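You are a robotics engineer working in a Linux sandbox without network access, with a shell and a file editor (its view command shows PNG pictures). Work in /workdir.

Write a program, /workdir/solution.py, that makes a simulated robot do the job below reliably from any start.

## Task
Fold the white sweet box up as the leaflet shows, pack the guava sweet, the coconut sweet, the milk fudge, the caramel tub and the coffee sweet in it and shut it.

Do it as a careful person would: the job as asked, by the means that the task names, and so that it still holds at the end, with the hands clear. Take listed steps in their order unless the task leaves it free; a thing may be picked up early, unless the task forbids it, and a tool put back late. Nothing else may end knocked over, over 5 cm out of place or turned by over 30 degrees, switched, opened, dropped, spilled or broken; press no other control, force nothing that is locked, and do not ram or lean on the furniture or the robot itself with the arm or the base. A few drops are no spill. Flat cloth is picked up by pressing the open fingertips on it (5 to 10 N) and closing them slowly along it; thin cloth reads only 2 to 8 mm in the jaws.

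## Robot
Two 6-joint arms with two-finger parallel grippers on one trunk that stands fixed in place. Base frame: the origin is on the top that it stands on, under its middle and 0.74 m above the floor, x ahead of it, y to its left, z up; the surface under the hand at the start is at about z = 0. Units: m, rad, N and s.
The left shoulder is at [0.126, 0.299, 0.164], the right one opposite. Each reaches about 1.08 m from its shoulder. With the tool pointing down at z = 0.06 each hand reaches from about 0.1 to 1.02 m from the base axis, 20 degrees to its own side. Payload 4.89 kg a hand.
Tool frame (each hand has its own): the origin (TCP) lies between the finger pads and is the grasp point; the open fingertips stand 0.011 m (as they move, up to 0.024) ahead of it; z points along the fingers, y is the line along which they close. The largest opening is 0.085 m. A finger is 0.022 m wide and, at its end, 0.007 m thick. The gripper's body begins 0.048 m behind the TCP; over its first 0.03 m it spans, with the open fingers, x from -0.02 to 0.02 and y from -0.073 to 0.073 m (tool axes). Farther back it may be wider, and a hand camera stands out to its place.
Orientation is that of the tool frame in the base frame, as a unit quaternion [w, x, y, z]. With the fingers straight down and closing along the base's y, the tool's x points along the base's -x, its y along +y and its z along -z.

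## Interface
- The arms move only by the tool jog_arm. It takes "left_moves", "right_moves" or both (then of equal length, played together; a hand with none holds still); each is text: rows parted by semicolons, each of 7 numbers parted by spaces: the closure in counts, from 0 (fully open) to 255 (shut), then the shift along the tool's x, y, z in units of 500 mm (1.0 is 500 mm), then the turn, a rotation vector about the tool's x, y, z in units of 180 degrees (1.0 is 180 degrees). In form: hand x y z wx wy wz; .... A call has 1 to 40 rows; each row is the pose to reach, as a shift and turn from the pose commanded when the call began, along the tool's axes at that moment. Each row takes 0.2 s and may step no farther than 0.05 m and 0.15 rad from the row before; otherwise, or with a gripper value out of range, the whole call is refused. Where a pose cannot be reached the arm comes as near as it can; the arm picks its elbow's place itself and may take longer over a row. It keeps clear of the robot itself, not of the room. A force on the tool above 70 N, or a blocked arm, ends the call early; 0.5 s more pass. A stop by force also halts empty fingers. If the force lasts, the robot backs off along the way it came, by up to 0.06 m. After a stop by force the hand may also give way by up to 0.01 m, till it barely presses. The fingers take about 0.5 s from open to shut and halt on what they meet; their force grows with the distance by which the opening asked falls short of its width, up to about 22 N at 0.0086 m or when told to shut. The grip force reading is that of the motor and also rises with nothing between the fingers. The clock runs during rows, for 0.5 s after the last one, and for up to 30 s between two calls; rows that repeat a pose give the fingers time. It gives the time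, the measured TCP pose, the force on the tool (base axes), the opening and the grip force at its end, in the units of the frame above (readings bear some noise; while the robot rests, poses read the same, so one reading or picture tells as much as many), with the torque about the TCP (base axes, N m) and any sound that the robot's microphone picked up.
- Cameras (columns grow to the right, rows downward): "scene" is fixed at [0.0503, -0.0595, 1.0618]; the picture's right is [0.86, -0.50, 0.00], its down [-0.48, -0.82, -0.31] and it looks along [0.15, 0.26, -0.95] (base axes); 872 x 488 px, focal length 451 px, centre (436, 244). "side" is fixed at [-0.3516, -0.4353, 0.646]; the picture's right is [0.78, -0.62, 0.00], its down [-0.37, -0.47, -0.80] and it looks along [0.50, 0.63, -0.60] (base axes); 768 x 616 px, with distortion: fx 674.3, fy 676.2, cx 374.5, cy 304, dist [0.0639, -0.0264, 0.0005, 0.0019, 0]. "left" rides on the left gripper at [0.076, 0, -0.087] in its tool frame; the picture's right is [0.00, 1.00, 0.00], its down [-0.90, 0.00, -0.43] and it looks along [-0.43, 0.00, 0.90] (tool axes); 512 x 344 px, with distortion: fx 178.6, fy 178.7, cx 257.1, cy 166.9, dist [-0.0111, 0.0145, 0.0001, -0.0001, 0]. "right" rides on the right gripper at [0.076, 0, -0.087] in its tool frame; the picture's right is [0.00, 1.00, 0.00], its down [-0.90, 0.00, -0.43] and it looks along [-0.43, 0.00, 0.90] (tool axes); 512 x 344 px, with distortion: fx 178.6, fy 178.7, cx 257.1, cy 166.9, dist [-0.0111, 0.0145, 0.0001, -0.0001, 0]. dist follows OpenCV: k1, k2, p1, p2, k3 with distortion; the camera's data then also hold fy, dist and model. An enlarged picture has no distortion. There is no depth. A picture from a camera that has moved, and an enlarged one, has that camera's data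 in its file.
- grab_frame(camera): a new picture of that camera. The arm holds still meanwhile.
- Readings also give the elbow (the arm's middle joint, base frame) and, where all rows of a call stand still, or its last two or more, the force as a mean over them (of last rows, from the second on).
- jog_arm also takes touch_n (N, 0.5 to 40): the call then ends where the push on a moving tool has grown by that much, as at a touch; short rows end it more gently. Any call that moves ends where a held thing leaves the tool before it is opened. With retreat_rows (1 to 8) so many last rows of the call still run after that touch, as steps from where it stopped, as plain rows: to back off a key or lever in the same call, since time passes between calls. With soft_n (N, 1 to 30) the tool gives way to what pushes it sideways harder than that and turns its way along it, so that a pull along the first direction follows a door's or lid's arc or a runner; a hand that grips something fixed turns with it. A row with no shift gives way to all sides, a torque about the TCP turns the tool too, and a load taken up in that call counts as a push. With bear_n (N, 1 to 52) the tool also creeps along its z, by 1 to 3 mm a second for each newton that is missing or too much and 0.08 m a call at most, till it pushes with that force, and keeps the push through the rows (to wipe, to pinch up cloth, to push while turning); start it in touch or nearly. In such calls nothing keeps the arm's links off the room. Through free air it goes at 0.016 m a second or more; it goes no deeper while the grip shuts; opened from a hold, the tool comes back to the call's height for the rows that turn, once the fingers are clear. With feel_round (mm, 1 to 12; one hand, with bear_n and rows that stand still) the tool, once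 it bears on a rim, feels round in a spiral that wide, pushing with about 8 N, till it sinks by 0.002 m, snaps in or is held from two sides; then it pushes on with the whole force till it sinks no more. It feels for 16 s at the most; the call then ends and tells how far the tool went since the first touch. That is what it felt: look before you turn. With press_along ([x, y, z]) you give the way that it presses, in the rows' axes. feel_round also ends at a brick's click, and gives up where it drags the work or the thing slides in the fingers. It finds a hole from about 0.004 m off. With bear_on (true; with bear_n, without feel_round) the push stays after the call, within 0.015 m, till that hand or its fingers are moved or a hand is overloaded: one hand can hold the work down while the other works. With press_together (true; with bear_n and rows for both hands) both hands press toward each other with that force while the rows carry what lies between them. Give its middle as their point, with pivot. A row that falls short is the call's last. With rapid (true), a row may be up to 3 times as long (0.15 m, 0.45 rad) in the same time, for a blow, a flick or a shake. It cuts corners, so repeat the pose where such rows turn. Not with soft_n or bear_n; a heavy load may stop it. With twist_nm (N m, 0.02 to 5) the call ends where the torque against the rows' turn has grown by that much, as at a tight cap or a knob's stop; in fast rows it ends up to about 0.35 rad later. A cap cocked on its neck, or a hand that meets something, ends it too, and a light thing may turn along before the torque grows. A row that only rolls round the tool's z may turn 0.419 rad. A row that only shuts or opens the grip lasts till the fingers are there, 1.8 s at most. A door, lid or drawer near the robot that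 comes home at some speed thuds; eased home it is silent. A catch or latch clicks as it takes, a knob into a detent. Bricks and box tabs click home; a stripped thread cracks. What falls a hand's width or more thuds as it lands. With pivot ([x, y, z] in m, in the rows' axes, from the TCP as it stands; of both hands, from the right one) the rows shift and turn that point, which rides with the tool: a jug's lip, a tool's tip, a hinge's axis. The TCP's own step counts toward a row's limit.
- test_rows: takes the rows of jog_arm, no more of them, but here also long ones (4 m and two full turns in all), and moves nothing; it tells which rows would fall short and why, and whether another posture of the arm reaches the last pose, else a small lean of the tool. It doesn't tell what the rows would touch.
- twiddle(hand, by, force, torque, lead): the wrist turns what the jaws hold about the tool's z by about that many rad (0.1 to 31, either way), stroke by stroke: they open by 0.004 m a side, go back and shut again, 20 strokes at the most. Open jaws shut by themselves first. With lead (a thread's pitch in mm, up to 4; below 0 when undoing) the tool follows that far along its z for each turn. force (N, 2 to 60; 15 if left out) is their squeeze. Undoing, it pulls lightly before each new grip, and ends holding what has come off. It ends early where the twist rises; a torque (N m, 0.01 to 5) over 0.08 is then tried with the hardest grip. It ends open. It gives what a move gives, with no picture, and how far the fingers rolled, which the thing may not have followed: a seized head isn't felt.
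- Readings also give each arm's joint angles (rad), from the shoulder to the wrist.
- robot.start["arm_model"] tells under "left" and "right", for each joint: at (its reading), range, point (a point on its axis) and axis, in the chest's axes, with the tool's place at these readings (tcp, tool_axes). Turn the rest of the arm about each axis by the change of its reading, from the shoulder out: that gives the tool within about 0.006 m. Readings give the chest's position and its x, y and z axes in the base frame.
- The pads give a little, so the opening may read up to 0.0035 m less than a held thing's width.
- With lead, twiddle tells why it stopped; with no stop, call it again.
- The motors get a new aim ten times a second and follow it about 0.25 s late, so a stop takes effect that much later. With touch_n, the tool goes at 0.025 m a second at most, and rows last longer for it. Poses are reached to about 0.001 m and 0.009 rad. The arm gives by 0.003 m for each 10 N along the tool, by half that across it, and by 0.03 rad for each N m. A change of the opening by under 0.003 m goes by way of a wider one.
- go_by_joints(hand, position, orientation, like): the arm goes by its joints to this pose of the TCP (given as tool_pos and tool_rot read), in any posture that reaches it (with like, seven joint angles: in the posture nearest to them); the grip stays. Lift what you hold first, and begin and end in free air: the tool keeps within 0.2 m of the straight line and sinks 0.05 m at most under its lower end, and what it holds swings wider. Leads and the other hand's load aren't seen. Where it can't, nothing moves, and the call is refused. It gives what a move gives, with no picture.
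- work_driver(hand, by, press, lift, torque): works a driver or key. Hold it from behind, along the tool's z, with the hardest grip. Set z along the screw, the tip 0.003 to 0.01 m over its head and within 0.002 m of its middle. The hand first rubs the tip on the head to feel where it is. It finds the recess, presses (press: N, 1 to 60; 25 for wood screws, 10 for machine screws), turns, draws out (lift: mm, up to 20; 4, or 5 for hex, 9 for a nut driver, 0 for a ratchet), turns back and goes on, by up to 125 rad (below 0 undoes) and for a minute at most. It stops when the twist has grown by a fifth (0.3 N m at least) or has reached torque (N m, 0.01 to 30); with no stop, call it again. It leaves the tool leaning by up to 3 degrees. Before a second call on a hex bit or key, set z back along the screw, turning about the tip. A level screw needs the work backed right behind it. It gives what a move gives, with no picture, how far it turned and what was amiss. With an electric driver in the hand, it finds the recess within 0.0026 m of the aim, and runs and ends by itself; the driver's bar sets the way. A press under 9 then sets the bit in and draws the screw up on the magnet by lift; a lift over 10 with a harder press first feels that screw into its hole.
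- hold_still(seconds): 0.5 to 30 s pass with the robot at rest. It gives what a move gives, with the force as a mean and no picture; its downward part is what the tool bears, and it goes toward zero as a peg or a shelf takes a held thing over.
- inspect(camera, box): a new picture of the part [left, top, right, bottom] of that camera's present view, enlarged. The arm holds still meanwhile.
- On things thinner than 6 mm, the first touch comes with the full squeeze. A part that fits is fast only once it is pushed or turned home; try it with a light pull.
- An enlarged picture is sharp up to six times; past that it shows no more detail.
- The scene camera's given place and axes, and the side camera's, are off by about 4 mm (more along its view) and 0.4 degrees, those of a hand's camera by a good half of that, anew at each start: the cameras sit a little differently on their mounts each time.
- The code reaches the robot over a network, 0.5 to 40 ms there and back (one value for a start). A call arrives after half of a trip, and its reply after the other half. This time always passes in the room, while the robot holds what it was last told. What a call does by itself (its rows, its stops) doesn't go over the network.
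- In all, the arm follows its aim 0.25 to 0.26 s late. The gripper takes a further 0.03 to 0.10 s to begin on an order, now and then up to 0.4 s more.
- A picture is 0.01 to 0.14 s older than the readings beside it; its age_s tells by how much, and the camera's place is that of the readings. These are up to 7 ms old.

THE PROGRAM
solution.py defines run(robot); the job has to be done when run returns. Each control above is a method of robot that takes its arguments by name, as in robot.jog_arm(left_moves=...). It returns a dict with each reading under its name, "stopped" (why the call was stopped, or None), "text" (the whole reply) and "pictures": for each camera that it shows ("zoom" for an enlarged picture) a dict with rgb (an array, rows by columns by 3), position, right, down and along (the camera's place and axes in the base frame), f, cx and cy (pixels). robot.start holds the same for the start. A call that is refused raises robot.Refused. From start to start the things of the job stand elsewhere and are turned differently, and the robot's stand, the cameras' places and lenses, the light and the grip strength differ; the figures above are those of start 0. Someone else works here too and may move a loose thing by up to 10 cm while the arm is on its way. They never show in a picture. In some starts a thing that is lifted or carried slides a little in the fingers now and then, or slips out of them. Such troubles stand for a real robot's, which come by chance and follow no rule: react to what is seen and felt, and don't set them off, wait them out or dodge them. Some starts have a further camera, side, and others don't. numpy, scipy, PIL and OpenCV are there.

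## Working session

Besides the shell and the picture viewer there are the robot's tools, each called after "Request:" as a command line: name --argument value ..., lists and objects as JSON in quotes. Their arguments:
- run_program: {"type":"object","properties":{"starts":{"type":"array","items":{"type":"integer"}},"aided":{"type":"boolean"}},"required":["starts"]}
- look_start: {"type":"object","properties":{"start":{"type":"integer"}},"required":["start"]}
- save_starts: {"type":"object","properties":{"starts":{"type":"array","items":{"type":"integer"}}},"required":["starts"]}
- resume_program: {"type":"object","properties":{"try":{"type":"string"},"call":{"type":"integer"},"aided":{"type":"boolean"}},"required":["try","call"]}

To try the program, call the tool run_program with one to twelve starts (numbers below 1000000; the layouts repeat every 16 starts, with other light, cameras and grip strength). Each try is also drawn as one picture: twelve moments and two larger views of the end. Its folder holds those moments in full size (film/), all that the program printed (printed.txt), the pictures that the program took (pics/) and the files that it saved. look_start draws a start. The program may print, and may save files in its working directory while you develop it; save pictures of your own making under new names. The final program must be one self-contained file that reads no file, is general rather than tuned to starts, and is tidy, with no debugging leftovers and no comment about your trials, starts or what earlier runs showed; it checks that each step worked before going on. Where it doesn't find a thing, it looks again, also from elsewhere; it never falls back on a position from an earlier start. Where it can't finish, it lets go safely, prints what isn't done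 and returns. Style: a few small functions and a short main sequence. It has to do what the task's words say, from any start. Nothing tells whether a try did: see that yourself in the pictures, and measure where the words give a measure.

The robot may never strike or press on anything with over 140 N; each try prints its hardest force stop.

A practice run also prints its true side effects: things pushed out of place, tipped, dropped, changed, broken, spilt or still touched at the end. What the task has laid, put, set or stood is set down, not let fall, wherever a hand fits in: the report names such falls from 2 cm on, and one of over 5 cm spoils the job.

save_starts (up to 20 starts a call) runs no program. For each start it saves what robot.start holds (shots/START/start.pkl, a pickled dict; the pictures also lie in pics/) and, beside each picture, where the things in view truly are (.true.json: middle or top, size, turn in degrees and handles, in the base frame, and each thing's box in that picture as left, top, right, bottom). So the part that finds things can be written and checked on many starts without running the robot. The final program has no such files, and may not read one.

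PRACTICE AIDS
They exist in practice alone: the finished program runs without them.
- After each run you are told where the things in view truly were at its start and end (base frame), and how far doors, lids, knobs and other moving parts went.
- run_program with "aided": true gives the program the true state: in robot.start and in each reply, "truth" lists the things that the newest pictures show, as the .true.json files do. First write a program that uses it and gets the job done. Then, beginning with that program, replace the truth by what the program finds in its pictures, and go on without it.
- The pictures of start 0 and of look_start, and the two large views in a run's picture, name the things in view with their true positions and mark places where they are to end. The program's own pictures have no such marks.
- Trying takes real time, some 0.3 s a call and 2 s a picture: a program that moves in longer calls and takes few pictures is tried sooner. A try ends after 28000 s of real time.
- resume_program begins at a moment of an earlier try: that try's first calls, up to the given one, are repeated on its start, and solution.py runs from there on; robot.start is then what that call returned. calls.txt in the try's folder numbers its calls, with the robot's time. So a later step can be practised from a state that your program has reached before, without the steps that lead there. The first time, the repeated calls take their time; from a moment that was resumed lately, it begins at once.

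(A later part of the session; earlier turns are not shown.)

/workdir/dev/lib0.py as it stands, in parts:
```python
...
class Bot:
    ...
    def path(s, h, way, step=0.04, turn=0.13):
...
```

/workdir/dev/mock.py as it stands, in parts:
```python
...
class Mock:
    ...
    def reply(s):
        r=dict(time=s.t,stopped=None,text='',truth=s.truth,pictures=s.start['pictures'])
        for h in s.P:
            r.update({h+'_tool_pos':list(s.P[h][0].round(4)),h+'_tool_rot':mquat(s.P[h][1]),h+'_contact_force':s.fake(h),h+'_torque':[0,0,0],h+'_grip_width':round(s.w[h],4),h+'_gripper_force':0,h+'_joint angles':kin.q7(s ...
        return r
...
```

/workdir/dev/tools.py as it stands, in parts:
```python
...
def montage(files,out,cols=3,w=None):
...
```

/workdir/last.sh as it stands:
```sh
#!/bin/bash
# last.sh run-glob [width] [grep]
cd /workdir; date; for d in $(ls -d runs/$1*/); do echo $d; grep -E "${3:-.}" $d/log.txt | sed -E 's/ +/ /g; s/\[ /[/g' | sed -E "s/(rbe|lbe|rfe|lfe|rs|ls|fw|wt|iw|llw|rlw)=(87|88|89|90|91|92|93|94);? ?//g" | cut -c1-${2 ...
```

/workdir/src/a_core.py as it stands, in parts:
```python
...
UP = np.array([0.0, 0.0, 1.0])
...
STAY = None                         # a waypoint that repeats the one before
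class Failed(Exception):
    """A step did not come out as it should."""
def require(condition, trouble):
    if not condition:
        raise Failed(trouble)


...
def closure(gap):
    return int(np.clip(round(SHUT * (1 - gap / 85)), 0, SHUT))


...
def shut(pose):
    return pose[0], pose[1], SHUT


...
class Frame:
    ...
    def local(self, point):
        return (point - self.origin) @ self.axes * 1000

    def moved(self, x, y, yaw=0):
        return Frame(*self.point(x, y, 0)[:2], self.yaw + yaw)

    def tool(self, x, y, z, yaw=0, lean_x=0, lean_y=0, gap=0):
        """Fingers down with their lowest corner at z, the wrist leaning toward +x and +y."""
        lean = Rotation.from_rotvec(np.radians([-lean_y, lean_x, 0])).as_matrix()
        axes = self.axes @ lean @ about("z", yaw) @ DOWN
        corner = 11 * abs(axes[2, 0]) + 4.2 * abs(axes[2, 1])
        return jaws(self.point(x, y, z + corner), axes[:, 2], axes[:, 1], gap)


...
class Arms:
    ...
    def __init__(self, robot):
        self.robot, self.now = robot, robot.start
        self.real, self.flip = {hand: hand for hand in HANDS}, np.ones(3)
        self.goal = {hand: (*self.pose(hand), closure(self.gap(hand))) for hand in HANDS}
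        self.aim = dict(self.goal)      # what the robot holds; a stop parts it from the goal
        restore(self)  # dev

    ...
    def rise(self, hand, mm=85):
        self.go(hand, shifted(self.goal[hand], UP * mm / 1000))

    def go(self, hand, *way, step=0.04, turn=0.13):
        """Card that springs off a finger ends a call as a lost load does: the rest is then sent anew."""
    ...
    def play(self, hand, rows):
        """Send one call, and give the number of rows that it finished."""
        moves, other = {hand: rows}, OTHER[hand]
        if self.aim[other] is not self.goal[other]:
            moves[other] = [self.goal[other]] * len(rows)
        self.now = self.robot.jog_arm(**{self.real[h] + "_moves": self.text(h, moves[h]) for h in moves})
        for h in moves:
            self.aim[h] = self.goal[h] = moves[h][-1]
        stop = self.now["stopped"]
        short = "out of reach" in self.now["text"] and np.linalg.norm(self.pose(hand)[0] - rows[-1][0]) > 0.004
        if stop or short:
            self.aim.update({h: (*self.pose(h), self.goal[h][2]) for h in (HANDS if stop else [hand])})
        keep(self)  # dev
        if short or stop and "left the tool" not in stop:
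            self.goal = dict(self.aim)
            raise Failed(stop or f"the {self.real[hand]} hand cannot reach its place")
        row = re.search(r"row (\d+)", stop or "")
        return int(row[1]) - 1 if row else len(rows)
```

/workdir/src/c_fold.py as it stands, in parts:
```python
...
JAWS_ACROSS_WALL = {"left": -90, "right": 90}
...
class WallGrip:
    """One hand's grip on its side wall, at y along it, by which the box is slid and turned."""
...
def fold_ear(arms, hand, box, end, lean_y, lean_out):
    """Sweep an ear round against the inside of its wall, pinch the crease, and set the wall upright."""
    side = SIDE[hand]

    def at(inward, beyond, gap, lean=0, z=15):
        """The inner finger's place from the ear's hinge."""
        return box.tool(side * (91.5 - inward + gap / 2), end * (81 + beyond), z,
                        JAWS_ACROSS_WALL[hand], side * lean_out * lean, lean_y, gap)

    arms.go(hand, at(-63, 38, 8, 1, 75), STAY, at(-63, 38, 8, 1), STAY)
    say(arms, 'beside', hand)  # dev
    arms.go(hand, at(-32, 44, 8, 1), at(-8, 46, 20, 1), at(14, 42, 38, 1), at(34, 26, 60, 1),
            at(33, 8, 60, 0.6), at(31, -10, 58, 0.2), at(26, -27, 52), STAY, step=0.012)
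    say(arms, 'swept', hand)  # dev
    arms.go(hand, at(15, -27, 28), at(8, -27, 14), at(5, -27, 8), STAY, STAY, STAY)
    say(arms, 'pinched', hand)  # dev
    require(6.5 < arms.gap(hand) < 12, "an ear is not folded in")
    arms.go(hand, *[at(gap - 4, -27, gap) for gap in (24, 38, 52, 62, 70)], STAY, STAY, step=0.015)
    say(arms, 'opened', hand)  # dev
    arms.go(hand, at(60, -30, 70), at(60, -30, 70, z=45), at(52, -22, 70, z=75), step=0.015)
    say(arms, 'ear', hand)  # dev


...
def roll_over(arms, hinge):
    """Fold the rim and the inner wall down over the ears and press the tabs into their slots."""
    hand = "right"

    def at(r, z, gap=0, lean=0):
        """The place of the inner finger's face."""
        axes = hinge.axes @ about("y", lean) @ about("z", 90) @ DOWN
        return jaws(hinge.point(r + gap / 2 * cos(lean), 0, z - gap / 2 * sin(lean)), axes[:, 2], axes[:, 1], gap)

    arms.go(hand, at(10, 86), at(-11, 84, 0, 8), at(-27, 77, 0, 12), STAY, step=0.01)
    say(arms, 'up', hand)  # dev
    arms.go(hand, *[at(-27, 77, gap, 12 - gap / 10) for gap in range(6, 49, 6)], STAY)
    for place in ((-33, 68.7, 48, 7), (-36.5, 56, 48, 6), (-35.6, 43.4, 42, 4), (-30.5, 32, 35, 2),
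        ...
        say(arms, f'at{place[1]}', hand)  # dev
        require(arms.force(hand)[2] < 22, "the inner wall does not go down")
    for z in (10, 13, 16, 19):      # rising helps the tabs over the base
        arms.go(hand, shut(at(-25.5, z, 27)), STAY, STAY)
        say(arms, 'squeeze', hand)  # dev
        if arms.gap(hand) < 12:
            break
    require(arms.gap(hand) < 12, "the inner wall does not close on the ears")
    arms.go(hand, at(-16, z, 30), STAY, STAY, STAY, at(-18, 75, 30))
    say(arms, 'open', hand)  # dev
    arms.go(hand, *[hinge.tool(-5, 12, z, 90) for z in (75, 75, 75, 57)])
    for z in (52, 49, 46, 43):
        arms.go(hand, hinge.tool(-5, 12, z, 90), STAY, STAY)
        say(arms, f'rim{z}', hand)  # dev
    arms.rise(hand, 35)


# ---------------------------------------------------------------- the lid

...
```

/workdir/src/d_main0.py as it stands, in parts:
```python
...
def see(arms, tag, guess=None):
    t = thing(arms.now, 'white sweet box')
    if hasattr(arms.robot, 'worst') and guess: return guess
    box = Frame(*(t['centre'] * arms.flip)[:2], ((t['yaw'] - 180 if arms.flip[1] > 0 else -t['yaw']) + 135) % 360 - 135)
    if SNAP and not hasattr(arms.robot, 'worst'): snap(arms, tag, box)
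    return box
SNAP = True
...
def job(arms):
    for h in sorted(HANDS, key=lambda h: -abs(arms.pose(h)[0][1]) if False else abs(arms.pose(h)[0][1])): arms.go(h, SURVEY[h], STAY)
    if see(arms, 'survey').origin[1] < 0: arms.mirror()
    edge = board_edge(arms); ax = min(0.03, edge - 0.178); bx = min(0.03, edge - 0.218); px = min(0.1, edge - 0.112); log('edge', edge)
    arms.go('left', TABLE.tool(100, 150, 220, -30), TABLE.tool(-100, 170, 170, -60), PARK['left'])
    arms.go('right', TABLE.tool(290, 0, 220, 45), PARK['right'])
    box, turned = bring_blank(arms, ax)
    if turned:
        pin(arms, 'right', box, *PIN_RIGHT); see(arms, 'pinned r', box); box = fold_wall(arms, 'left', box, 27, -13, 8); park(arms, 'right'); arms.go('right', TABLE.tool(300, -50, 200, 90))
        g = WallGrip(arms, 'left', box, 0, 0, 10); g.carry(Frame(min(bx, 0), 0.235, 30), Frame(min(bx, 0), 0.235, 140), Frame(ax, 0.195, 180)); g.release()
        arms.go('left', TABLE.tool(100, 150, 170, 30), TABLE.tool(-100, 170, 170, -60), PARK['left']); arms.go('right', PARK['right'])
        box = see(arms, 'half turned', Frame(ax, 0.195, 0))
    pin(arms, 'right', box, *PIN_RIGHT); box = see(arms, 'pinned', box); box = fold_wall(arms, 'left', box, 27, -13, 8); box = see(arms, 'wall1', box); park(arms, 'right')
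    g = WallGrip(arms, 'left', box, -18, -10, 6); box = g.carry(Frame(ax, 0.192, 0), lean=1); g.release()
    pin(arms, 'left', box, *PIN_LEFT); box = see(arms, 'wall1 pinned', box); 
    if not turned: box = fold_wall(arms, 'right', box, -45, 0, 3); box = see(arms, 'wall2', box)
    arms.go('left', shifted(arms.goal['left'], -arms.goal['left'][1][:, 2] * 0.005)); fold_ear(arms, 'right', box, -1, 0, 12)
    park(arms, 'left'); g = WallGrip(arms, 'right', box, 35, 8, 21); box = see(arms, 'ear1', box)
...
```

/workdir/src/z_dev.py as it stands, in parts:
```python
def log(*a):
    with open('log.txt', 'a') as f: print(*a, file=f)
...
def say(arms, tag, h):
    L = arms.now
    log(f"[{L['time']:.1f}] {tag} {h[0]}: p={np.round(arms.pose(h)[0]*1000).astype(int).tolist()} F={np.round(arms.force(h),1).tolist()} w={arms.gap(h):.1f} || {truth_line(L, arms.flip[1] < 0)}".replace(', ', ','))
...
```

```bash
cd /workdir; ./last.sh 043_start6 220 | tail -n +41; ./last.sh 043_start14 220 | tail -n 22
```

```text
[137.6] released r: p=[36,99,109] F=[-0.3,-0.5,-0.1] w=44.2 || BOX [-7,206,2] -90 t0; iw=1; lfe=-35; rbe=-23; wt=1
[142.7] pin l: p=[-81,215,23] F=[-7.9,6.4,24.0] w=0.0 || BOX [-5,206,1] -90 t0; l=-2; lfe=-35; rbe=-23; 
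[144.6] beside r: p=[121,44,39] F=[0.1,-0.4,-0.3] w=7.7 || BOX [-5,206,1] -90 t0; l=-2; lfe=-35; rbe=-23; wt=1
[148.3] swept r: p=[56,114,37] F=[0.2,0.7,-0.5] w=51.6 || BOX [-5,206,1] -90 t0; l=-2; lfe=144; rbe=-23; wt=1
[155.1] pinched r: p=[56,115,41] F=[1.3,0.1,-0.4] w=8.3 || BOX [-5,206,1] -90 t0; l=-2; lfe=172; rbe=-23; wt=1
[157.0] opened r: p=[54,145,33] F=[0.2,-1.1,-0.2] w=70.6 || BOX [-4,206,1] -90 t0; iw=1; lfe=101; rbe=-23; wt=1
[158.7] ear r: p=[60,131,94] F=[0.6,-0.2,0.4] w=70.6 || BOX [-4,206,1] -90 t0; l=-2; lfe=101; rbe=-23; wt=1
 edge -2.7 r -4.9 f 7.4 z -0.9
[170.2] rolled r: p=[186,204,28] F=[4.6,-1.4,-0.3] w=0.0 || BOX [-5,205,1] -90 t0; fw=2; iw=1; rbe=-23; wt=1
[171.9] up16 r: p=[179,204,56] F=[9.7,-2.0,2.0] w=0.0 || BOX [-5,205,1] -90 t0; fw=9; iw=10; rbe=-23; wt=11
[173.8] up30 r: p=[161,204,82] F=[4.3,-2.3,1.6] w=0.0 || BOX [-5,205,1] -90 t0; fw=17; iw=14; lfe=101; rbe=-23; wt=26
[175.7] up48 r: p=[136,205,102] F=[3.4,-1.8,2.2] w=0.0 || BOX [-5,205,1] -90 t0; fw=32; iw=14; lfe=101; rbe=-23; wt=36
[177.7] up66 r: p=[106,205,114] F=[1.8,-0.1,1.6] w=0.0 || BOX [-5,205,1] -90 t0; fw=55; iw=10; lfe=101; rbe=-23; wt=36
[180.2] up r: p=[58,195,101] F=[0.8,1.5,2.9] w=0.0 || BOX [-5,205,1] -90 t0; iw=10; lfe=101; rbe=-23; wt=46
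[183.6] at68.7 r: p=[74,194,88] F=[0.5,2.3,3.4] w=48.2 || BOX [-5,205,1] -90 t0; iw=11; lfe=101; rbe=-23; wt=53
[184.9] at56 r: p=[69,193,75] F=[1.5,0.8,3.6] w=48.2 || BOX [-5,205,1] -90 t0; iw=11; lfe=101; rbe=-23; wt=74
[186.0] at43.4 r: p=[67,193,65] F=[1.0,-0.4,3.1] w=42.3 || BOX [-5,205,1] -90 t0; iw=11; lfe=101; rbe=-23; 
[187.2] at32 r: p=[67,193,56] F=[0.2,-0.4,3.1] w=35.9 || BOX [-5,205,1] -90 t0; iw=35; rbe=-23; 
[188.9] at22 r: p=[66,193,46] F=[-3.7,1.4,2.1] w=31.5 || BOX [-4,205,1] -90 t0; iw=44; rbe=-23; wt=97
[190.0] at13 r: p=[68,193,38] F=[-2.5,0.8,3.3] w=31.5 || BOX [-4,205,1] -90 t0; iw=53; rbe=-23; wt=98
[191.0] at8 r: p=[68,193,32] F=[-2.3,-0.6,2.6] w=27.8 || BOX [-4,205,1] -90 t0; iw=59; rbe=-23; wt=98
[192.1] squeeze r: p=[74,193,34] F=[18.8,-1.8,0.9] w=9.5 || BOX [-6,205,1] -90 t0; iw=111; rbe=-23; wt=69
[193.8] open r: p=[78,193,98] F=[-0.1,-0.8,-0.7] w=30.1 || BOX [-6,205,1] -90 t0; iw=109; rbe=-23; wt=70
[196.2] rim52 r: p=[75,206,78] F=[2.4,0.0,4.9] w=0.2 || BOX [-6,205,1] -90 t0; iw=109; rbe=-23; wt=70
[197.3] rim49 r: p=[75,206,77] F=[1.4,-1.4,11.6] w=0.2 || BOX [-6,205,1] -90 t0; iw=109; rbe=-23; wt=70
[198.4] rim46 r: p=[75,206,77] F=[0.9,-3.8,18.6] w=0.2 || BOX [-6,205,1] -90 t0; iw=109; rbe=-23; wt=70
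[199.6] rim43 r: p=[75,206,77] F=[1.0,-6.4,25.2] w=0.2 || BOX [-6,205,1] -90 t0; iw=109; rbe=-23; wt=70
 [202.7] ! stopped in row 8 (left hand): the force on the tool passed its limit at 70 N (the readings are from after the stop); the commanded pose is now the measured one
FAILED stopped in row 8 (left hand): the force on the tool passed its limit at 70 N (the readings are from after the stop); the commanded pose is now the measured one
[202.7] end r: p=[78,157,44] F=[-0.3,-0.2,0.7] w=9.4 || BOX [-4,205,2] -90 t0; iw=110; rbe=-23; wt=70
[202.7] end l: p=[-79,213,24] F=[0.7,0.2,1.8] w=0.0 || BOX [-4,205,2] -90 t0; iw=110; rbe=-23; wt=70
[52.4] pinch side wall l: p=[-77,189,49] F=[-2.0,0.3,5.4] w=3.1 || BOX [21,190,2] 180 t0; rbe=-42; rfe=-44; rs=81
[59.5] carried l: p=[130,194,49] F=[1.4,-1.2,5.2] w=3.1 || BOX [30,194,2] 0 t1; rbe=-29; rfe=-140; rs=81
[62.5] released l: p=[147,195,108] F=[0.5,0.5,-0.1] w=43.9 || BOX [31,193,2] 0 t0; rbe=-35; rfe=-92; rs=84
[74.6] pin r: p=[70,166,29] F=[2.0,-6.9,24.9] w=0.0 || BOX [30,193,2] 0 t0; lbe=1; rbe=-35; rfe=-80; rs=85
 edge -0.4 r -3.0 f 8.1 z -0.3
[82.3] first l: p=[-104,216,52] F=[0.0,-0.6,-0.1] w=0.0 || BOX [31,194,1] -1 t0; lbe=1; ls=5; rbe=-35; rfe=-80; rs=85
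[86.0] second l: p=[-88,218,64] F=[-11.2,6.1,10.6] w=0.0 || BOX [32,195,1] -1 t0; lbe=1; ls=59; rbe=-35; rfe=-80; rs=85
[88.3] over l: p=[-30,215,39] F=[-12.8,3.0,23.3] w=0.0 || BOX [32,195,1] -1 t0; lbe=-78; lfe=-78; ls=161; rbe=-35; rfe=-80; rs=85
[96.7] set l: p=[-80,216,100] F=[0.6,0.3,-0.5] w=0.0 || BOX [32,195,1] -1 t0; lbe=-44; lfe=-44; ls=95; rbe=-35; rfe=-80; rs=85
[103.7] pinch side wall l: p=[-66,172,48] F=[0.0,-1.2,0.8] w=2.8 || BOX [30,195,2] 0 t0; lbe=-44; lfe=-44; ls=84; rbe=-35; rs=85
[104.6] carried l: p=[-62,170,48] F=[0.5,0.1,-0.6] w=2.8 || BOX [30,194,2] 0 t0; lbe=-44; lfe=-44; rbe=-35; rs=85
[106.3] released l: p=[-71,172,110] F=[0.0,-0.4,-0.8] w=43.6 || BOX [30,194,2] 0 t0; lbe=-44; lfe=-44; rbe=-35; rfe=-80; rs=85
[110.6] pin l: p=[-14,204,28] F=[-5.8,6.9,27.7] w=0.0 || BOX [30,194,2] 0 t0; lbe=-44; lfe=-44; rbe=-35; rs=85
[113.3] beside r: p=[193,74,42] F=[0.9,0.2,0.3] w=8.0 || BOX [30,194,2] 0 t0; lbe=-44; lfe=-44; rbe=-35
[117.0] swept r: p=[122,137,36] F=[-1.3,-0.1,-0.2] w=51.7 || BOX [30,193,2] 0 t0; lbe=-44; lfe=-44; rbe=146; 
[119.2] pinched r: p=[121,137,39] F=[-2.4,-0.4,-0.1] w=9.1 || BOX [30,193,2] 0 t0; lbe=-44; lfe=-44; rbe=172; 
[121.2] opened r: p=[90,137,32] F=[-0.3,0.3,0.3] w=70.4 || BOX [30,193,2] 0 t0; lbe=-44; lfe=-44; rfe=-80; 
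[122.9] ear r: p=[104,132,91] F=[0.6,0.3,-0.5] w=70.4 || BOX [30,193,2] 0 t0; lbe=-44; lfe=-44; 
[129.9] pinch side wall r: p=[140,231,50] F=[1.7,-0.6,11.0] w=6.3 || BOX [38,197,5] -1 t2; bw=2; rfe=-82; rs=78
FAILED the side wall is not between the fingers
[129.9] end r: p=[140,231,50] F=[1.7,-0.6,11.0] w=6.3 || BOX [38,197,5] -1 t2; bw=2; rfe=-82; rs=78
[129.9] end l: p=[-194,199,145] F=[-0.2,0.2,-0.1] w=0.0 || BOX [38,197,5] -1 t2; bw=2; rfe=-82; rs=78
```

```bash
cd /workdir; ./last.sh 042_start13 200 | tail -n +61; ./last.sh 043_start15 200 | tail -n +52 | head -40
```

```text
[192.6] rim54 r: p=[64,204,77] F=[0.3,-0.1,0.4] w=0.0 || BOX [-16,203,1] -90 t0; iw=100; wt=79
 [193.8] ! heard: click, click
[193.8] rim51 r: p=[64,204,76] F=[0.1,-1.5,4.3] w=0.0 || BOX [-16,203,1] -90 t0; iw=98; wt=81
[194.9] rim49 r: p=[64,205,76] F=[-0.3,-2.0,6.6] w=0.0 || BOX [-16,203,1] -90 t0; iw=98; wt=81
[196.0] rim47 r: p=[64,205,76] F=[1.0,-5.3,11.4] w=0.0 || BOX [-16,203,1] -90 t0; iw=98; wt=81
[197.1] rim45 r: p=[64,205,76] F=[0.8,-5.7,15.6] w=0.0 || BOX [-16,203,1] -90 t0; iw=95; wt=84
[200.8] pinch front wall r: p=[66,156,43] F=[-3.2,0.4,-0.4] w=9.9 || BOX [-15,203,1] -90 t0; iw=96; wt=85
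[205.8] carried r: p=[111,147,45] F=[0.5,0.3,-0.1] w=9.9 || BOX [30,194,3] -90 t0; iw=96; wt=85
[208.1] pinch lid flap l: p=[-303,195,1] F=[1.1,0.0,-0.5] w=2.8 || BOX [30,194,2] -90 t0; iw=96; wt=85
[212.9] lid up l: p=[-34,196,242] F=[-0.6,1.0,1.3] w=2.8 || BOX [30,194,2] -90 t0; iw=96; l=15; lf=-38; wt=85
[220.2] free l: p=[-240,193,220] F=[0.8,0.2,0.0] w=85.1 || BOX [30,194,2] -90 t0; iw=96; l=6; lf=-10; wt=85
[223.0] pinch lid wing l: p=[-178,323,144] F=[-0.8,-0.6,1.2] w=2.9 || BOX [30,194,2] -90 t0; iw=96; l=5; lf=-10; wt=85
[227.7] rolled l: p=[-168,246,153] F=[-2.9,1.3,0.4] w=5.1 || BOX [31,195,3] -91 t1; iw=96; l=5; lf=-54; rlw=147; wt=85
[242.3] free l: p=[-196,280,251] F=[0.1,-0.4,0.7] w=29.9 || BOX [30,194,2] -90 t0; iw=96; lf=-30; wt=85
[246.6] pinch lid wing l: p=[-179,68,142] F=[0.1,-0.3,1.0] w=2.9 || BOX [30,194,2] -90 t0; iw=96; l=6; lf=-30; wt=85
[251.3] rolled l: p=[-169,143,153] F=[-3.2,-5.1,2.4] w=5.7 || BOX [31,194,3] -90 t1; iw=96; l=3; lf=-63; llw=148; wt=85
[265.9] free l: p=[-195,111,252] F=[-0.2,0.6,-0.2] w=30.1 || BOX [30,194,2] -90 t0; iw=96; lf=-33; wt=85
[271.0] pinch lid flap l: p=[-248,156,157] F=[0.8,0.1,0.3] w=2.6 || BOX [30,194,3] -90 t0; iw=96; l=5; lf=-32; wt=85
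[275.4] bent l: p=[-204,155,140] F=[1.5,-0.5,0.6] w=2.6 || BOX [30,194,2] -90 t0; iw=96; l=6; lf=99; wt=85
[281.4] free l: p=[-194,154,231] F=[0.7,0.7,-0.4] w=39.9 || BOX [30,194,2] -90 t0; iw=96; l=6; lf=56; wt=85
[286.4] carried r: p=[174,147,44] F=[-0.4,0.8,-0.4] w=9.9 || BOX [92,194,2] -90 t0; iw=96; wt=85
[297.0] pinch guava sweet r: p=[242,101,35] F=[0.0,-0.6,-0.1] w=36.0 || BOX [93,194,2] -90 t0; iw=95; lf=55; wt=84
[299.4] above r: p=[114,217,120] F=[0.3,0.4,-0.2] w=36.0 || BOX [93,194,2] -90 t0; iw=95; wt=84
[301.1] down r: p=[115,218,31] F=[0.7,0.0,0.0] w=36.0 || BOX [93,194,2] -90 t0; bw=35; iw=95; wt=84
[307.0] pinch coconut sweet r: p=[249,190,34] F=[-0.4,-0.6,-0.8] w=47.7 || BOX [93,194,2] -90 t0; iw=95; wt=84
[309.3] above r: p=[63,240,117] F=[0.1,0.3,-0.6] w=47.7 || BOX [93,194,2] -90 t0; bw=35; iw=95; wt=84
[311.0] down r: p=[63,239,37] F=[-0.1,-3.3,14.5] w=47.7 || BOX [93,195,2] -90 t0; bw=35; iw=95; wt=84
[316.4] pinch milk fudge r: p=[254,284,35] F=[0.0,0.5,0.3] w=44.2 || BOX [93,195,2] -90 t0; iw=95; lf=55; wt=84
[318.9] above r: p=[61,192,118] F=[-0.3,0.2,0.5] w=44.2 || BOX [93,195,2] -90 t0; bw=35; iw=95; l=6; wt=84
[320.6] down r: p=[62,191,28] F=[0.7,0.4,-0.8] w=44.2 || BOX [93,195,2] -90 t0; bw=35; iw=95; wt=84
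[326.9] pinch caramel tub r: p=[262,378,34] F=[0.0,0.3,-0.3] w=47.4 || BOX [93,195,2] -90 t0; iw=95; lf=55; wt=84
[329.9] above r: p=[62,143,118] F=[1.0,-0.1,-1.0] w=47.4 || BOX [93,195,2] -90 t0; bw=35; iw=95; wt=84
[331.6] down r: p=[63,143,28] F=[0.1,0.9,-0.2] w=47.4 || BOX [93,195,2] -90 t0; bw=35; iw=95; wt=84
[338.0] pinch coffee sweet r: p=[268,460,37] F=[1.0,-0.6,0.4] w=34.1 || BOX [93,195,2] -90 t0; iw=95; l=6; lf=55; wt=84
[341.1] above r: p=[116,159,120] F=[0.3,-1.0,-0.3] w=34.1 || BOX [93,195,2] -90 t0; bw=35; iw=95; wt=84
[342.8] down r: p=[116,157,31] F=[0.1,0.8,-0.6] w=34.1 || BOX [93,195,2] -90 t0; bw=35; iw=95; wt=84
[349.1] fence r: p=[202,195,42] F=[0.2,1.1,0.6] w=0.0 || BOX [92,195,2] -90 t0; iw=95; lf=55; wt=84
[356.5] s(90,37) l: p=[39,195,135] F=[-1.3,-0.7,1.3] w=0.1 || BOX [92,195,2] -90 t0; iw=95; l=35; lf=55; wt=84
[357.7] s(90,47) l: p=[47,195,121] F=[-1.1,-0.6,1.0] w=0.1 || BOX [92,195,2] -90 t0; bw=90; iw=95; l=46; wt=84
[359.0] s(90,66) l: p=[49,195,94] F=[1.3,-0.7,1.9] w=0.1 || BOX [92,195,2] -90 t0; bw=90; iw=95; l=66; lf=55; wt=84
[364.9] on lid r: p=[143,196,122] F=[0.9,-0.3,0.7] w=57.8 || BOX [92,195,2] -90 t0; bw=90; iw=95; l=65; lf=55; wt=84
[367.9] v(23,60,67) r: p=[145,195,118] F=[0.4,0.0,0.4] w=57.2 || BOX [92,195,2] -90 t0; bw=90; iw=95; l=67; lf=60; wt=84
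[369.2] v(22,70,60) r: p=[150,195,117] F=[0.4,1.3,0.2] w=48.5 || BOX [92,195,2] -90 t0; bw=89; iw=95; l=70; lf=64; wt=84
[370.6] v(21,82,51) r: p=[156,195,115] F=[1.3,-0.4,0.8] w=40.7 || BOX [91,195,2] -90 t0; bw=88; iw=95; l=73; lf=69; wt=84
[371.9] v(20,93,43) r: p=[159,195,111] F=[1.8,0.0,1.5] w=36.0 || BOX [91,195,2] -90 t0; bw=87; iw=95; l=74; lf=81; wt=84
[373.2] v(19,103,36) r: p=[161,194,107] F=[2.8,-0.7,1.7] w=32.0 || BOX [91,195,2] -90 t0; bw=86; iw=95; l=76; lf=91; wt=84
[374.4] v(16,103,36) r: p=[164,194,98] F=[3.7,-0.1,0.4] w=32.0 || BOX [91,195,2] -90 t0; bw=86; iw=95; l=79; lf=92; wt=84
[375.5] v(13,103,36) r: p=[166,195,89] F=[2.8,0.3,1.6] w=32.0 || BOX [91,195,2] -90 t0; bw=86; iw=95; l=82; lf=92; wt=84
[376.6] v(11.5,101,37) r: p=[167,195,86] F=[1.1,0.0,0.9] w=32.0 || BOX [92,195,2] -90 t0; bw=86; iw=95; lf=92; wt=84
[380.1] press5 r: p=[138,194,86] F=[0.5,0.6,-0.7] w=0.0 || BOX [93,194,2] -90 t0; bw=87; iw=95; l=89; lf=90; wt=84
[381.0] press2 r: p=[138,195,80] F=[-0.4,0.5,0.9] w=0.0 || BOX [93,194,2] -90 t0; bw=87; iw=95; l=91; lf=88; wt=84
[381.9] press0 r: p=[139,194,76] F=[0.3,0.3,0.5] w=0.0 || BOX [93,194,2] -90 t0; bw=87; iw=95; l=93; lf=87; wt=84
[390.1] off r: p=[139,195,165] F=[0.0,1.0,-0.1] w=0.0 || BOX [93,194,2] -90 t0; bw=87; iw=95; l=93; lf=87; wt=84
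[393.6] end r: p=[138,195,166] F=[-1.3,-1.1,0.2] w=0.0 || BOX [93,194,2] -90 t0; bw=87; iw=95; l=93; lf=87; wt=84
[179.3] up r: p=[92,192,100] F=[0.0,-0.5,3.1] w=0.0 || BOX [30,202,1] -90 t0; iw=10; lfe=101; rbe=-23; wt=42
[182.8] at68.7 r: p=[107,193,88] F=[0.9,-0.4,3.1] w=48.0 || BOX [30,202,1] -90 t0; iw=11; lfe=101; rbe=-23; rfe=96; wt=53
[184.1] at56 r: p=[103,193,76] F=[1.2,-0.4,2.7] w=48.0 || BOX [30,202,1] -90 t0; iw=15; lfe=101; rbe=-23; wt=68
[185.2] at43.4 r: p=[100,193,66] F=[0.0,0.5,5.2] w=42.3 || BOX [30,202,1] -90 t0; iw=31; lfe=101; rbe=-23; wt=73
[186.9] at32 r: p=[100,193,55] F=[-1.2,0.9,3.5] w=35.3 || BOX [30,202,1] -90 t0; iw=32; rbe=-23; 
[188.0] at22 r: p=[101,193,47] F=[-2.5,-0.9,4.5] w=31.4 || BOX [30,202,1] -90 t0; iw=42; rbe=-23; wt=98
[189.1] at13 r: p=[101,193,37] F=[-2.1,-0.1,3.2] w=31.4 || BOX [30,202,1] -90 t0; iw=52; rbe=-23; wt=98
[190.1] at8 r: p=[103,193,33] F=[0.3,1.1,3.3] w=25.8 || BOX [30,202,1] -90 t0; iw=60; rbe=-23; wt=98
[191.8] squeeze r: p=[109,192,34] F=[20.0,-4.8,0.6] w=9.4 || BOX [28,202,2] -90 t0; iw=110; rbe=-23; wt=70
[193.5] open r: p=[109,193,98] F=[0.1,0.1,-0.8] w=30.1 || BOX [28,202,1] -90 t0; iw=101; rbe=-23; wt=78
 [196.0] ! heard: click, click
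[196.0] rim52 r: p=[108,205,77] F=[-0.1,-0.6,3.7] w=0.1 || BOX [29,202,1] -90 t0; iw=98; rbe=-23; wt=81
[197.1] rim49 r: p=[108,205,76] F=[-0.5,-2.8,9.3] w=0.1 || BOX [29,202,1] -90 t0; iw=98; rbe=-23; wt=81
[198.3] rim46 r: p=[108,205,76] F=[-1.5,-5.1,15.9] w=0.1 || BOX [29,202,1] -90 t0; iw=95; rbe=-23; wt=84
[199.4] rim43 r: p=[108,205,76] F=[-2.6,-5.2,20.0] w=0.1 || BOX [29,202,1] -90 t0; rbe=-23; 
[203.1] pinch front wall r: p=[110,156,44] F=[0.1,0.3,0.4] w=9.5 || BOX [29,202,1] -90 t0; rbe=-23; 
[207.5] carried r: p=[110,147,45] F=[-0.6,0.1,-0.3] w=9.5 || BOX [29,193,2] -90 t0; 
[209.8] pinch lid flap l: p=[-303,195,3] F=[0.1,0.0,0.0] w=2.7 || BOX [29,192,2] -90 t0; 
[214.5] lid up l: p=[-35,196,243] F=[-0.8,-1.1,0.0] w=2.7 || BOX [30,192,2] -90 t0; l=14; lf=-38; 
[221.9] free l: p=[-242,197,221] F=[-0.8,0.1,-0.5] w=85.1 || BOX [29,192,2] -90 t0; lf=-9; 
[224.7] pinch lid wing l: p=[-178,324,143] F=[-0.2,-0.6,0.3] w=3.1 || BOX [29,192,2] -90 t0; l=3; lf=-9; 
[229.4] rolled l: p=[-168,246,152] F=[-2.5,3.1,0.2] w=5.7 || BOX [30,193,2] -91 t0; l=2; lf=-32; rlw=143; 
[246.0] free l: p=[-195,280,252] F=[-0.6,-0.3,0.6] w=30.1 || BOX [29,192,2] -90 t0; lf=-14; rlw=85; 
[250.3] pinch lid wing l: p=[-180,66,144] F=[-0.8,-0.3,1.3] w=2.6 || BOX [29,192,2] -90 t0; l=4; lf=-14; 
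[255.1] rolled l: p=[-169,143,154] F=[-5.9,-6.4,4.2] w=5.7 || BOX [30,194,2] -91 t0; lf=-61; llw=150; 
[271.6] free l: p=[-195,110,251] F=[0.6,-0.6,1.0] w=30.0 || BOX [29,192,2] -90 t0; lf=-33; 
[276.8] pinch lid flap l: p=[-247,156,156] F=[1.7,0.7,-0.1] w=2.7 || BOX [29,192,2] -90 t0; l=3; lf=-32; 
[281.1] bent l: p=[-204,154,140] F=[-1.8,1.3,0.6] w=2.7 || BOX [29,192,2] -90 t0; l=4; lf=99; 
[287.2] free l: p=[-193,155,231] F=[0.6,-0.3,-0.1] w=39.8 || BOX [29,192,2] -90 t0; l=3; lf=56; 
[292.0] carried r: p=[181,146,44] F=[-0.2,0.5,0.2] w=9.5 || BOX [100,192,2] -90 t0; 
[302.6] pinch guava sweet r: p=[322,342,36] F=[0.0,-0.1,0.2] w=35.9 || BOX [100,192,2] -90 t0; lf=56; 
[305.1] above r: p=[130,215,120] F=[0.9,0.3,-0.9] w=35.9 || BOX [100,192,2] -90 t0; bw=37; 
[306.6] down r: p=[130,217,36] F=[0.9,0.0,0.8] w=35.9 || BOX [100,192,2] -90 t0; bw=37; 
[312.7] pinch coconut sweet r: p=[322,251,35] F=[-0.5,0.4,0.1] w=47.8 || BOX [100,192,2] -90 t0; lf=56; 
[315.5] above r: p=[67,239,118] F=[0.3,0.2,-0.6] w=47.8 || BOX [100,192,2] -90 t0; bw=37; rbe=-23; rlw=85; 
[317.0] down r: p=[67,240,34] F=[0.1,0.1,0.6] w=47.8 || BOX [100,192,2] -90 t0; bw=37; rbe=-23; 
[323.3] pinch milk fudge r: p=[316,165,35] F=[0.4,0.3,-0.4] w=43.9 || BOX [100,192,2] -90 t0; lf=56; 
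[326.0] above r: p=[66,192,119] F=[-0.1,-0.5,-0.5] w=43.9 || BOX [100,192,2] -90 t0; bw=37; l=3; rbe=-23; 
[327.6] down r: p=[69,192,34] F=[-1.2,0.2,0.5] w=43.9 || BOX [100,192,2] -90 t0; bw=37; rbe=-23; 
[333.4] pinch caramel tub r: p=[318,78,34] F=[-0.3,-1.1,-0.2] w=0.0 || BOX [100,192,2] -90 t0; lf=56; 
```

```bash
cd /workdir; grep -n "" runs/043_start6/calls.txt | tail -22 | cut -c1-150; cat runs/043_start6/printed.txt | tail -5; ls runs/043_start6/film
```

```text
73:73 171.9 s jog_arm
74:74 173.8 s jog_arm
75:75 175.7 s jog_arm
76:76 177.7 s jog_arm
77:77 180.2 s jog_arm
78:78 182.5 s jog_arm
79:79 183.6 s jog_arm
80:80 184.9 s jog_arm
81:81 186.0 s jog_arm
82:82 187.2 s jog_arm
83:83 188.9 s jog_arm
84:84 190.0 s jog_arm
85:85 191.0 s jog_arm
86:86 192.1 s jog_arm
87:87 193.8 s jog_arm
88:88 195.1 s jog_arm
89:89 196.2 s jog_arm
90:90 197.3 s jog_arm
91:91 198.4 s jog_arm
92:92 199.6 s jog_arm
93:93 200.3 s jog_arm
94:94 202.7 s jog_arm
FAILED stopped in row 8 (left hand): the force on the tool passed its limit at 70 N (the readings are from after the stop); the commanded pose is now the measured one
00_0s.png
01_16s.png
02_35s.png
03_48s.png
04_59s.png
05_84s.png
06_98s.png
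07_117s.png
08_136s.png
09_155s.png
10_184s.png
11_203s.png
```

```bash
cd /workdir; cat > exp.sh <<'E'
#!/bin/bash
cd /workdir; cat src/a_core.py $(ls src/b_*.py 2>/dev/null) src/c_fold.py src/z_dev.py src/d_main0.py $1 > solution.py; python3 -m py_compile solution.py && echo built
E
chmod +x exp.sh; cat > dev/x1.py <<'E'
def job(arms):
    global SNAP; SNAP = False
    hand = 'right'
    g = arms.goal[hand]; box = see(arms, 'x'); hinge = box.moved(12, 84, 90)
    say(arms, 'start', hand); log(hinge.local(g[0]))
    def at(dr, dz, gap): return g[0] + hinge.axes[:, 0] * dr / 1000 + UP * dz / 1000, g[1], closure(gap)
    for dr, dz, gap in ((4, 0, 0), (6, 0, 0), (6, -2, 0), (6, -4, 0), (6, -4, 6), (6, -5, 9), (6, -6, 12), (6, -6, 30)):
        arms.go(hand, at(dr, dz, gap), STAY, STAY); say(arms, f'{dr} {dz} {gap}', hand)
    arms.rise(hand, 65)
    arms.go(hand, *[hinge.tool(-5, 12, z, 90) for z in (75, 75, 75, 57)])
    for z in (52, 49, 46, 43):
        arms.go(hand, hinge.tool(-5, 12, z, 90), STAY, STAY)
        say(arms, f'rim{z}', hand)
E
./exp.sh dev/x1.py
```

```text
built
```

Request:
resume_program --try "043_start6" --call 86 --aided true

```text
start 6: the program ran to its end; ended at 208 s after 14 calls; force stops 0; side effects: sweet box is still touched; sweet box roll is still touched; picture: runs/044_start6/film.png
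truly, at the start (base frame, m): white sweet box middle [0.011, 0.201, 0.002], turned 162.0 degrees; guava sweet middle [0.253, 0.349, 0.018], turned -86.0 degrees; white sweet box inside top [0.01, 0.199, 0.003], turned 162.0 degrees; coconut sweet middle [0.252, 0.259, 0.018], turned -90.0 degrees; milk fudge middle [0.252, 0.169, 0.018], turned -96.0 degrees; caramel tub middle [0.251, 0.079, 0.018], turned -90.0 degrees; coffee sweet middle [0.251, -0.011, 0.018], turned -87.0 degrees; sweet box leaflet middle [0.455, 0.163, 0.133], turned -103.0 degrees; sweets board middle [0.252, 0.169, 0.005], turned -90.0 degrees; yellow face cloth middle [0.306, 0.663, 0.02], its own corners [[0.208, 0.677, 0.003], [0.285, 0.605, 0.003], [0.479, 0.682, 0.003], [0.275, 0.773, 0.005]], 34% lying open; white sweet box left side middle [0.121, 0.166, 0.002], turned to 0.0 degrees (shut 90.0, open 0.0); white sweet box left back ear middle [0.088, 0.063, 0.002], turned to 0.0 degrees (shut 90.0, open 0.0); white sweet box left front ear middle [0.155, 0.271, 0.002], turned to -0.0 degrees (shut 90.0, open 0.0); red sock middle [0.295, -0.303, 0.008], its own corners (two of the hem, then the upper outer ends) [[0.153, -0.271, 0.012], [0.289, -0.369, 0.008], [0.446, -0.291, 0.011], [0.418, -0.242, 0.016]], the middle of its top edge [0.266, -0.299, 0.006], 100% lying open; red sock middle [0.294, -0.299, 0.002], its own corners (two of the hem, then the upper outer ends) [[0.152, -0.267, 0.004], [0.289, -0.366, 0.002], [0.447, -0.288, 0.003], [0.417, -0.236, 0.006]], the middle of its top edge [0.266, -0.295, 0.001], 100% lying open; white sweet box left lid wing middle [0.046, -0.036, 0.002], turned to 0.0 degrees (shut 90.0, open 0.0)
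truly, at the end (base frame, m): white sweet box middle [-0.006, 0.205, 0.001], turned 90.0 degrees; guava sweet middle [0.253, 0.349, 0.018], turned -86.0 degrees; white sweet box inside top [-0.007, 0.205, 0.003], turned 90.0 degrees; coconut sweet middle [0.252, 0.259, 0.018], turned -90.0 degrees; milk fudge middle [0.252, 0.169, 0.018], turned -96.0 degrees; caramel tub middle [0.251, 0.079, 0.018], turned -90.0 degrees; coffee sweet middle [0.251, -0.011, 0.018], turned -87.0 degrees; white sweet box wall top middle [0.075, 0.205, 0.051], turned to 86.6 degrees (shut 90.0, open 0.0); white sweet box back wall middle [-0.114, 0.205, 0.002], turned to 0.2 degrees (shut 90.0, open 0.0); white sweet box inner wall middle [0.072, 0.205, 0.027], turned to 92.6 degrees (shut 90.0, open 0.0); white sweet box front wall middle [0.079, 0.205, 0.026], turned to 89.4 degrees (shut 90.0, open 0.0); white sweet box left back ear middle [-0.085, 0.142, 0.025], turned to 93.0 degrees (shut 90.0, open 0.0); white sweet box right front ear middle [0.075, 0.267, 0.026], turned to 89.6 degrees (shut 90.0, open 0.0); white sweet box left front ear middle [0.075, 0.143, 0.025], turned to 89.6 degrees (shut 90.0, open 0.0); white sweet box right back ear middle [-0.112, 0.307, 0.026], turned to -22.7 degrees (shut 90.0, open 0.0); white sweet box right side middle [-0.006, 0.297, 0.026], turned to 90.1 degrees (shut 90.0, open 0.0)
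truly, parts that move: white sweet box left side turns from 90 (shut) to 0 (open) degrees: 0 at the start, 0 to 161.2 on the way, 91.5 at the end; white sweet box left back ear turns from 90 (shut) to 0 (open) degrees: 0 at the start, -78.9 to 172 on the way, 93 at the end; white sweet box left front ear turns from 90 (shut) to 0 (open) degrees: -0 at the start, -78.9 to 172 on the way, 89.6 at the end; white sweet box left lid wing turns from 90 (shut) to 0 (open) degrees: 0 at the start, 0 to 0.1 on the way, 0.1 at the end; white sweet box front wall turns from 90 (shut) to 0 (open) degrees: -0 at the start, -0 to 90.6 on the way, 89.4 at the end; white sweet box wall top turns from 90 (shut) to 0 (open) degrees: -0 at the start, -0 to 97.5 on the way, 86.6 at the end; white sweet box right back ear turns from 90 (shut) to 0 (open) degrees: 0 at the start, -78.8 to 0.1 on the way, -22.7 at the end; white sweet box right side turns from 90 (shut) to 0 (open) degrees: -0 at the start, -0 to 161.3 on the way, 90.1 at the end
```

```bash
cd /workdir; ./last.sh 044
```

```text
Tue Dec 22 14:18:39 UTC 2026
runs/044_start6/
restored /workdir/runs/043_start6/states.txt
[192.1] start r: p=[74,193,34] F=[18.6,-0.9,1.7] w=9.4 || BOX [-6,205,1] -90 t0; iw=111; rbe=-23; wt=69
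[-10.67229629 0. 33.46850007]
[193.2] 4 0 0 r: p=[74,193,34] F=[8.3,-5.1,2.8] w=9.4 || BOX [-7,205,1] -90 t0; iw=110; rbe=-23; wt=70
[194.3] 6 0 0 r: p=[74,193,34] F=[1.1,-3.6,6.7] w=9.4 || BOX [-6,205,1] -90 t0; iw=110; rbe=-23; wt=70
[195.4] 6 -2 0 r: p=[74,193,34] F=[3.3,-3.4,8.9] w=9.4 || BOX [-6,205,1] -90 t0; iw=110; rbe=-23; wt=71
[196.5] 6 -4 0 r: p=[74,193,34] F=[3.3,-4.1,9.3] w=9.4 || BOX [-6,205,1] -90 t0; iw=109; rbe=-23; wt=71
[197.7] 6 -4 6 r: p=[74,194,33] F=[3.0,-3.9,9.7] w=9.4 || BOX [-6,205,1] -90 t0; iw=103; rbe=-23; wt=77
[198.8] 6 -5 9 r: p=[74,194,28] F=[3.2,0.3,-0.1] w=9.5 || BOX [-6,205,1] -90 t0; iw=102; rbe=-23; wt=79
[199.9] 6 -6 12 r: p=[74,193,27] F=[-1.3,0.3,0.2] w=12.2 || BOX [-6,205,1] -90 t0; iw=100; rbe=-23; wt=79
[201.2] 6 -6 30 r: p=[74,193,27] F=[-0.7,0.2,0.6] w=30.2 || BOX [-6,205,1] -90 t0; iw=100; rbe=-23; wt=79
[204.6] rim52 r: p=[73,205,76] F=[-0.2,0.5,2.9] w=0.1 || BOX [-6,205,1] -90 t0; iw=99; rbe=-23; wt=80
 [205.7] ! heard: click, click
[205.7] rim49 r: p=[73,205,76] F=[-0.8,-1.2,9.5] w=0.1 || BOX [-6,205,1] -90 t0; iw=98; rbe=-23; wt=81
[206.8] rim46 r: p=[73,205,76] F=[-1.1,-5.4,16.3] w=0.1 || BOX [-6,205,1] -90 t0; iw=97; rbe=-23; wt=82
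[207.9] rim43 r: p=[73,205,76] F=[-1.3,-6.4,20.9] w=0.1 || BOX [-6,205,1] -90 t0; rbe=-23; 
```

```bash
cd /workdir; ls runs/043_start14/film; ./last.sh 043_start14 220 | head -n 14; python3 -c "
import sys; sys.path.insert(0,'dev')
from tools import *
import glob
f=sorted(glob.glob('runs/043_start14/film/*'))
montage(f[4:8],'/tmp/m.png',2)"
```

```text
00_0s.png
01_12s.png
02_18s.png
03_31s.png
04_48s.png
05_68s.png
06_75s.png
07_86s.png
08_100s.png
09_113s.png
10_121s.png
11_130s.png
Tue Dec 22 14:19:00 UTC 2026
runs/043_start14/
edge 0.21647597493677054
[16.7] pin r: p=[64,119,29] F=[-1.9,-2.9,14.3] w=0.0 || BOX [26,149,2] 179 t0
[18.4] drag r: p=[64,168,29] F=[2.1,-3.0,13.1] w=0.0 || BOX [24,188,2] 180 t0
[22.1] pin r: p=[64,159,29] F=[5.9,-8.3,23.6] w=0.0 || BOX [24,189,2] 180 t0
 edge 0.6 r -1.5 f 11.4 z -0.9
[29.8] first l: p=[-112,210,50] F=[-10.4,2.9,0.6] w=0.0 || BOX [24,189,2] 180 t0; rs=31
[33.4] second l: p=[-97,211,63] F=[-12.0,5.6,13.9] w=0.0 || BOX [25,190,2] 179 t0; rs=57
[35.8] over l: p=[-37,209,39] F=[-18.1,3.1,24.4] w=0.0 || BOX [25,190,1] 179 t0; rbe=-79; rfe=-79; rs=161
[44.2] set l: p=[-90,210,101] F=[-0.6,-0.1,-0.5] w=0.0 || BOX [25,190,2] 179 t0; rbe=-44; rfe=-44; rs=95
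[52.4] pinch side wall l: p=[-77,189,49] F=[-2.0,0.3,5.4] w=3.1 || BOX [21,190,2] 180 t0; rbe=-42; rfe=-44; rs=81
[59.5] carried l: p=[130,194,49] F=[1.4,-1.2,5.2] w=3.1 || BOX [30,194,2] 0 t1; rbe=-29; rfe=-140; rs=81
[62.5] released l: p=[147,195,108] F=[0.5,0.5,-0.1] w=43.9 || BOX [31,193,2] 0 t0; rbe=-35; rfe=-92; rs=84
```

View /tmp/m.png

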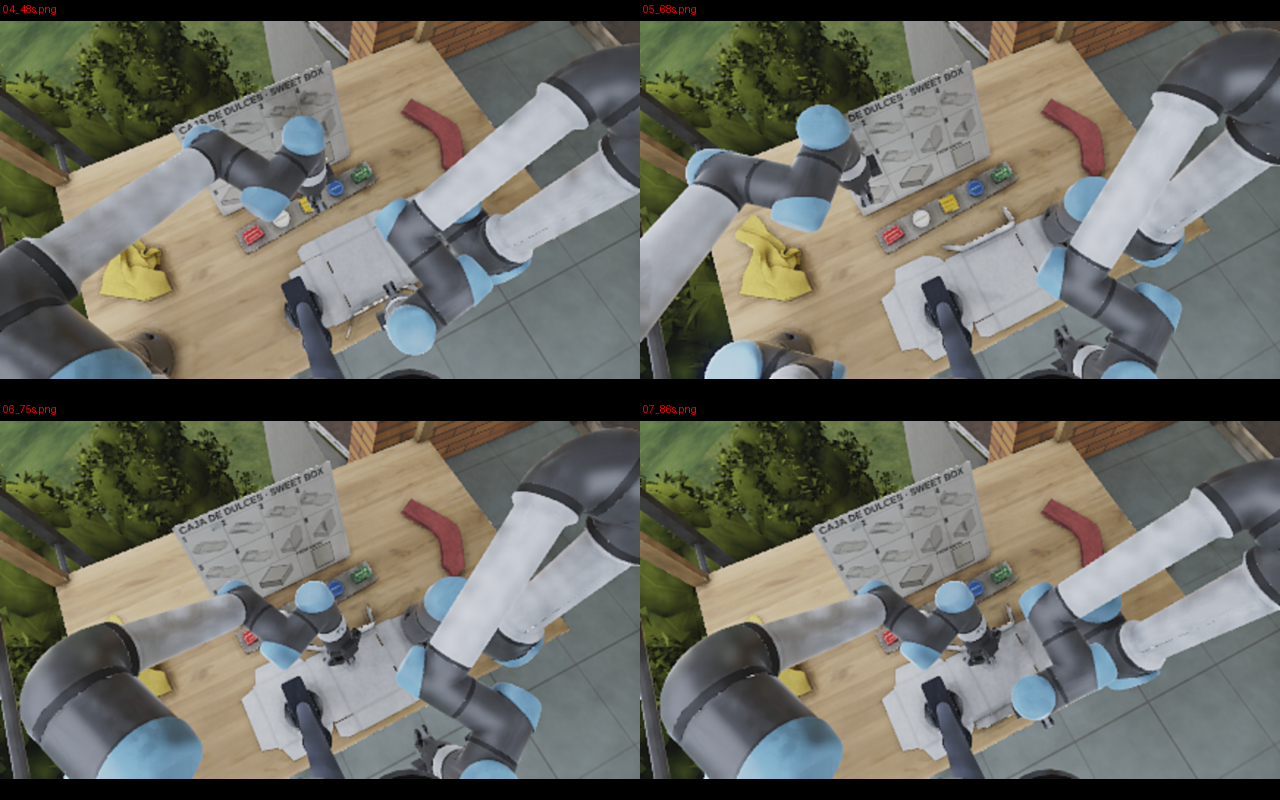

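```bash
cd /workdir; python3 - <<'E'
import re
s=open('src/c_fold.py').read()
old=s[s.index("    def at(inward, beyond, gap, lean=0, z=15):"):s.index("    arms.go(hand, *[at(gap - 4, -27, gap)")]
new='''    def at(inward, beyond, gap, lean=0, z=14):
        """The inner finger's place from the ear's hinge."""
        return box.tool(side * (91.5 - inward + gap / 2), end * (81 + beyond), z,
                        JAWS_ACROSS_WALL[hand], side * lean_out * lean, lean_y, gap)

    arms.go(hand, at(-58, 22, 8, 1, 75), STAY, at(-58, 22, 8, 1), STAY)
    say(arms, 'beside', hand)  # dev
    arms.go(hand, at(-32, 22, 8, 1), at(-20, 32, 14, 1), at(-5, 41, 22, 1), at(14, 42, 38, 1), at(34, 26, 60, 1),
            at(33, 8, 60, 0.6), at(31, -10, 58, 0.2), at(26, -27, 52), STAY, step=0.01)
    say(arms, 'swept', hand)  # dev
    arms.go(hand, at(15, -27, 28), at(8, -27, 14), at(4, -27, 5), STAY, STAY, STAY)
    say(arms, 'pinched', hand)  # dev
    require(6.3 < arms.gap(hand) < 12, "an ear is not folded in")
'''
s=s.replace(old,new)
old=s[s.index("    arms.go(hand, at(-16, z, 30), STAY"):s.index("# ---------------------------------------------------------------- the lid")]
new='''    for _ in range(3):
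        arms.go(hand, *[at(-3.5 - gap / 2, z - down, gap) for down, gap in ((3, 6), (5, 6), (6, 9), (7, 12), (7, 30))],
                STAY, at(-18, 75, 30), step=0.002)
        say(arms, 'open', hand)  # dev
        arms.go(hand, *[hinge.tool(-5, 12, z, 90) for z in (75, 75, 75, 57)])
        for height in (52, 49, 46, 43):
            arms.go(hand, hinge.tool(-5, 12, height, 90), STAY, STAY)
            say(arms, f'rim{height}', hand)  # dev
        arms.rise(hand, 35)
        if arms.heard.count("click") - clicks >= 2:
            return
        z = 19
        arms.go(hand, at(-18, 75, 30), STAY, at(-18, 16, 30), shut(at(-18, 16, 30)), STAY, STAY, shut(at(-18, z, 30)), STAY)
    raise Failed("the tabs do not click home")


'''
s=s.replace(old,new)
s=s.replace('''    hand = "right"

    def at(r, z, gap=0, lean=0):''','''    hand, clicks = "right", arms.heard.count("click")

    def at(r, z, gap=0, lean=0):''')
open('src/c_fold.py','w').write(s)
s=open('src/a_core.py').read()
s=s.replace('''        self.robot, self.now = robot, robot.start
''','''        self.robot, self.now, self.heard = robot, robot.start, ""
''')
s=s.replace('''        for h in moves:
            self.aim[h] = self.goal[h] = moves[h][-1]
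''','''        self.heard += " ".join(re.findall(r"heard:.*", self.now["text"]))
        for h in moves:
            self.aim[h] = self.goal[h] = moves[h][-1]
''')
open('src/a_core.py','w').write(s)
s=open('src/d_main0.py').read()
s=s.replace("WallGrip(arms, 'left', box, 0, 0, 10)","WallGrip(arms, 'left', box, 0, 0, 3)")
open('src/d_main0.py','w').write(s)
E
./exp.sh; LIM=0.032 python3 dev/mock.py 14 2>&1 | tail -20
```

```text
built
FAILED the tabs do not click home
start 14 time 253 calls 109
```

```bash
cd /workdir; sed -i "s/stopped=None,text=''/stopped=None,text='heard: click'/" dev/mock.py; LIM=0.032 python3 dev/mock.py 14 9 2>&1 | tail -20
```

```text
start 14 time 408 calls 162
start 9 time 409 calls 162
```

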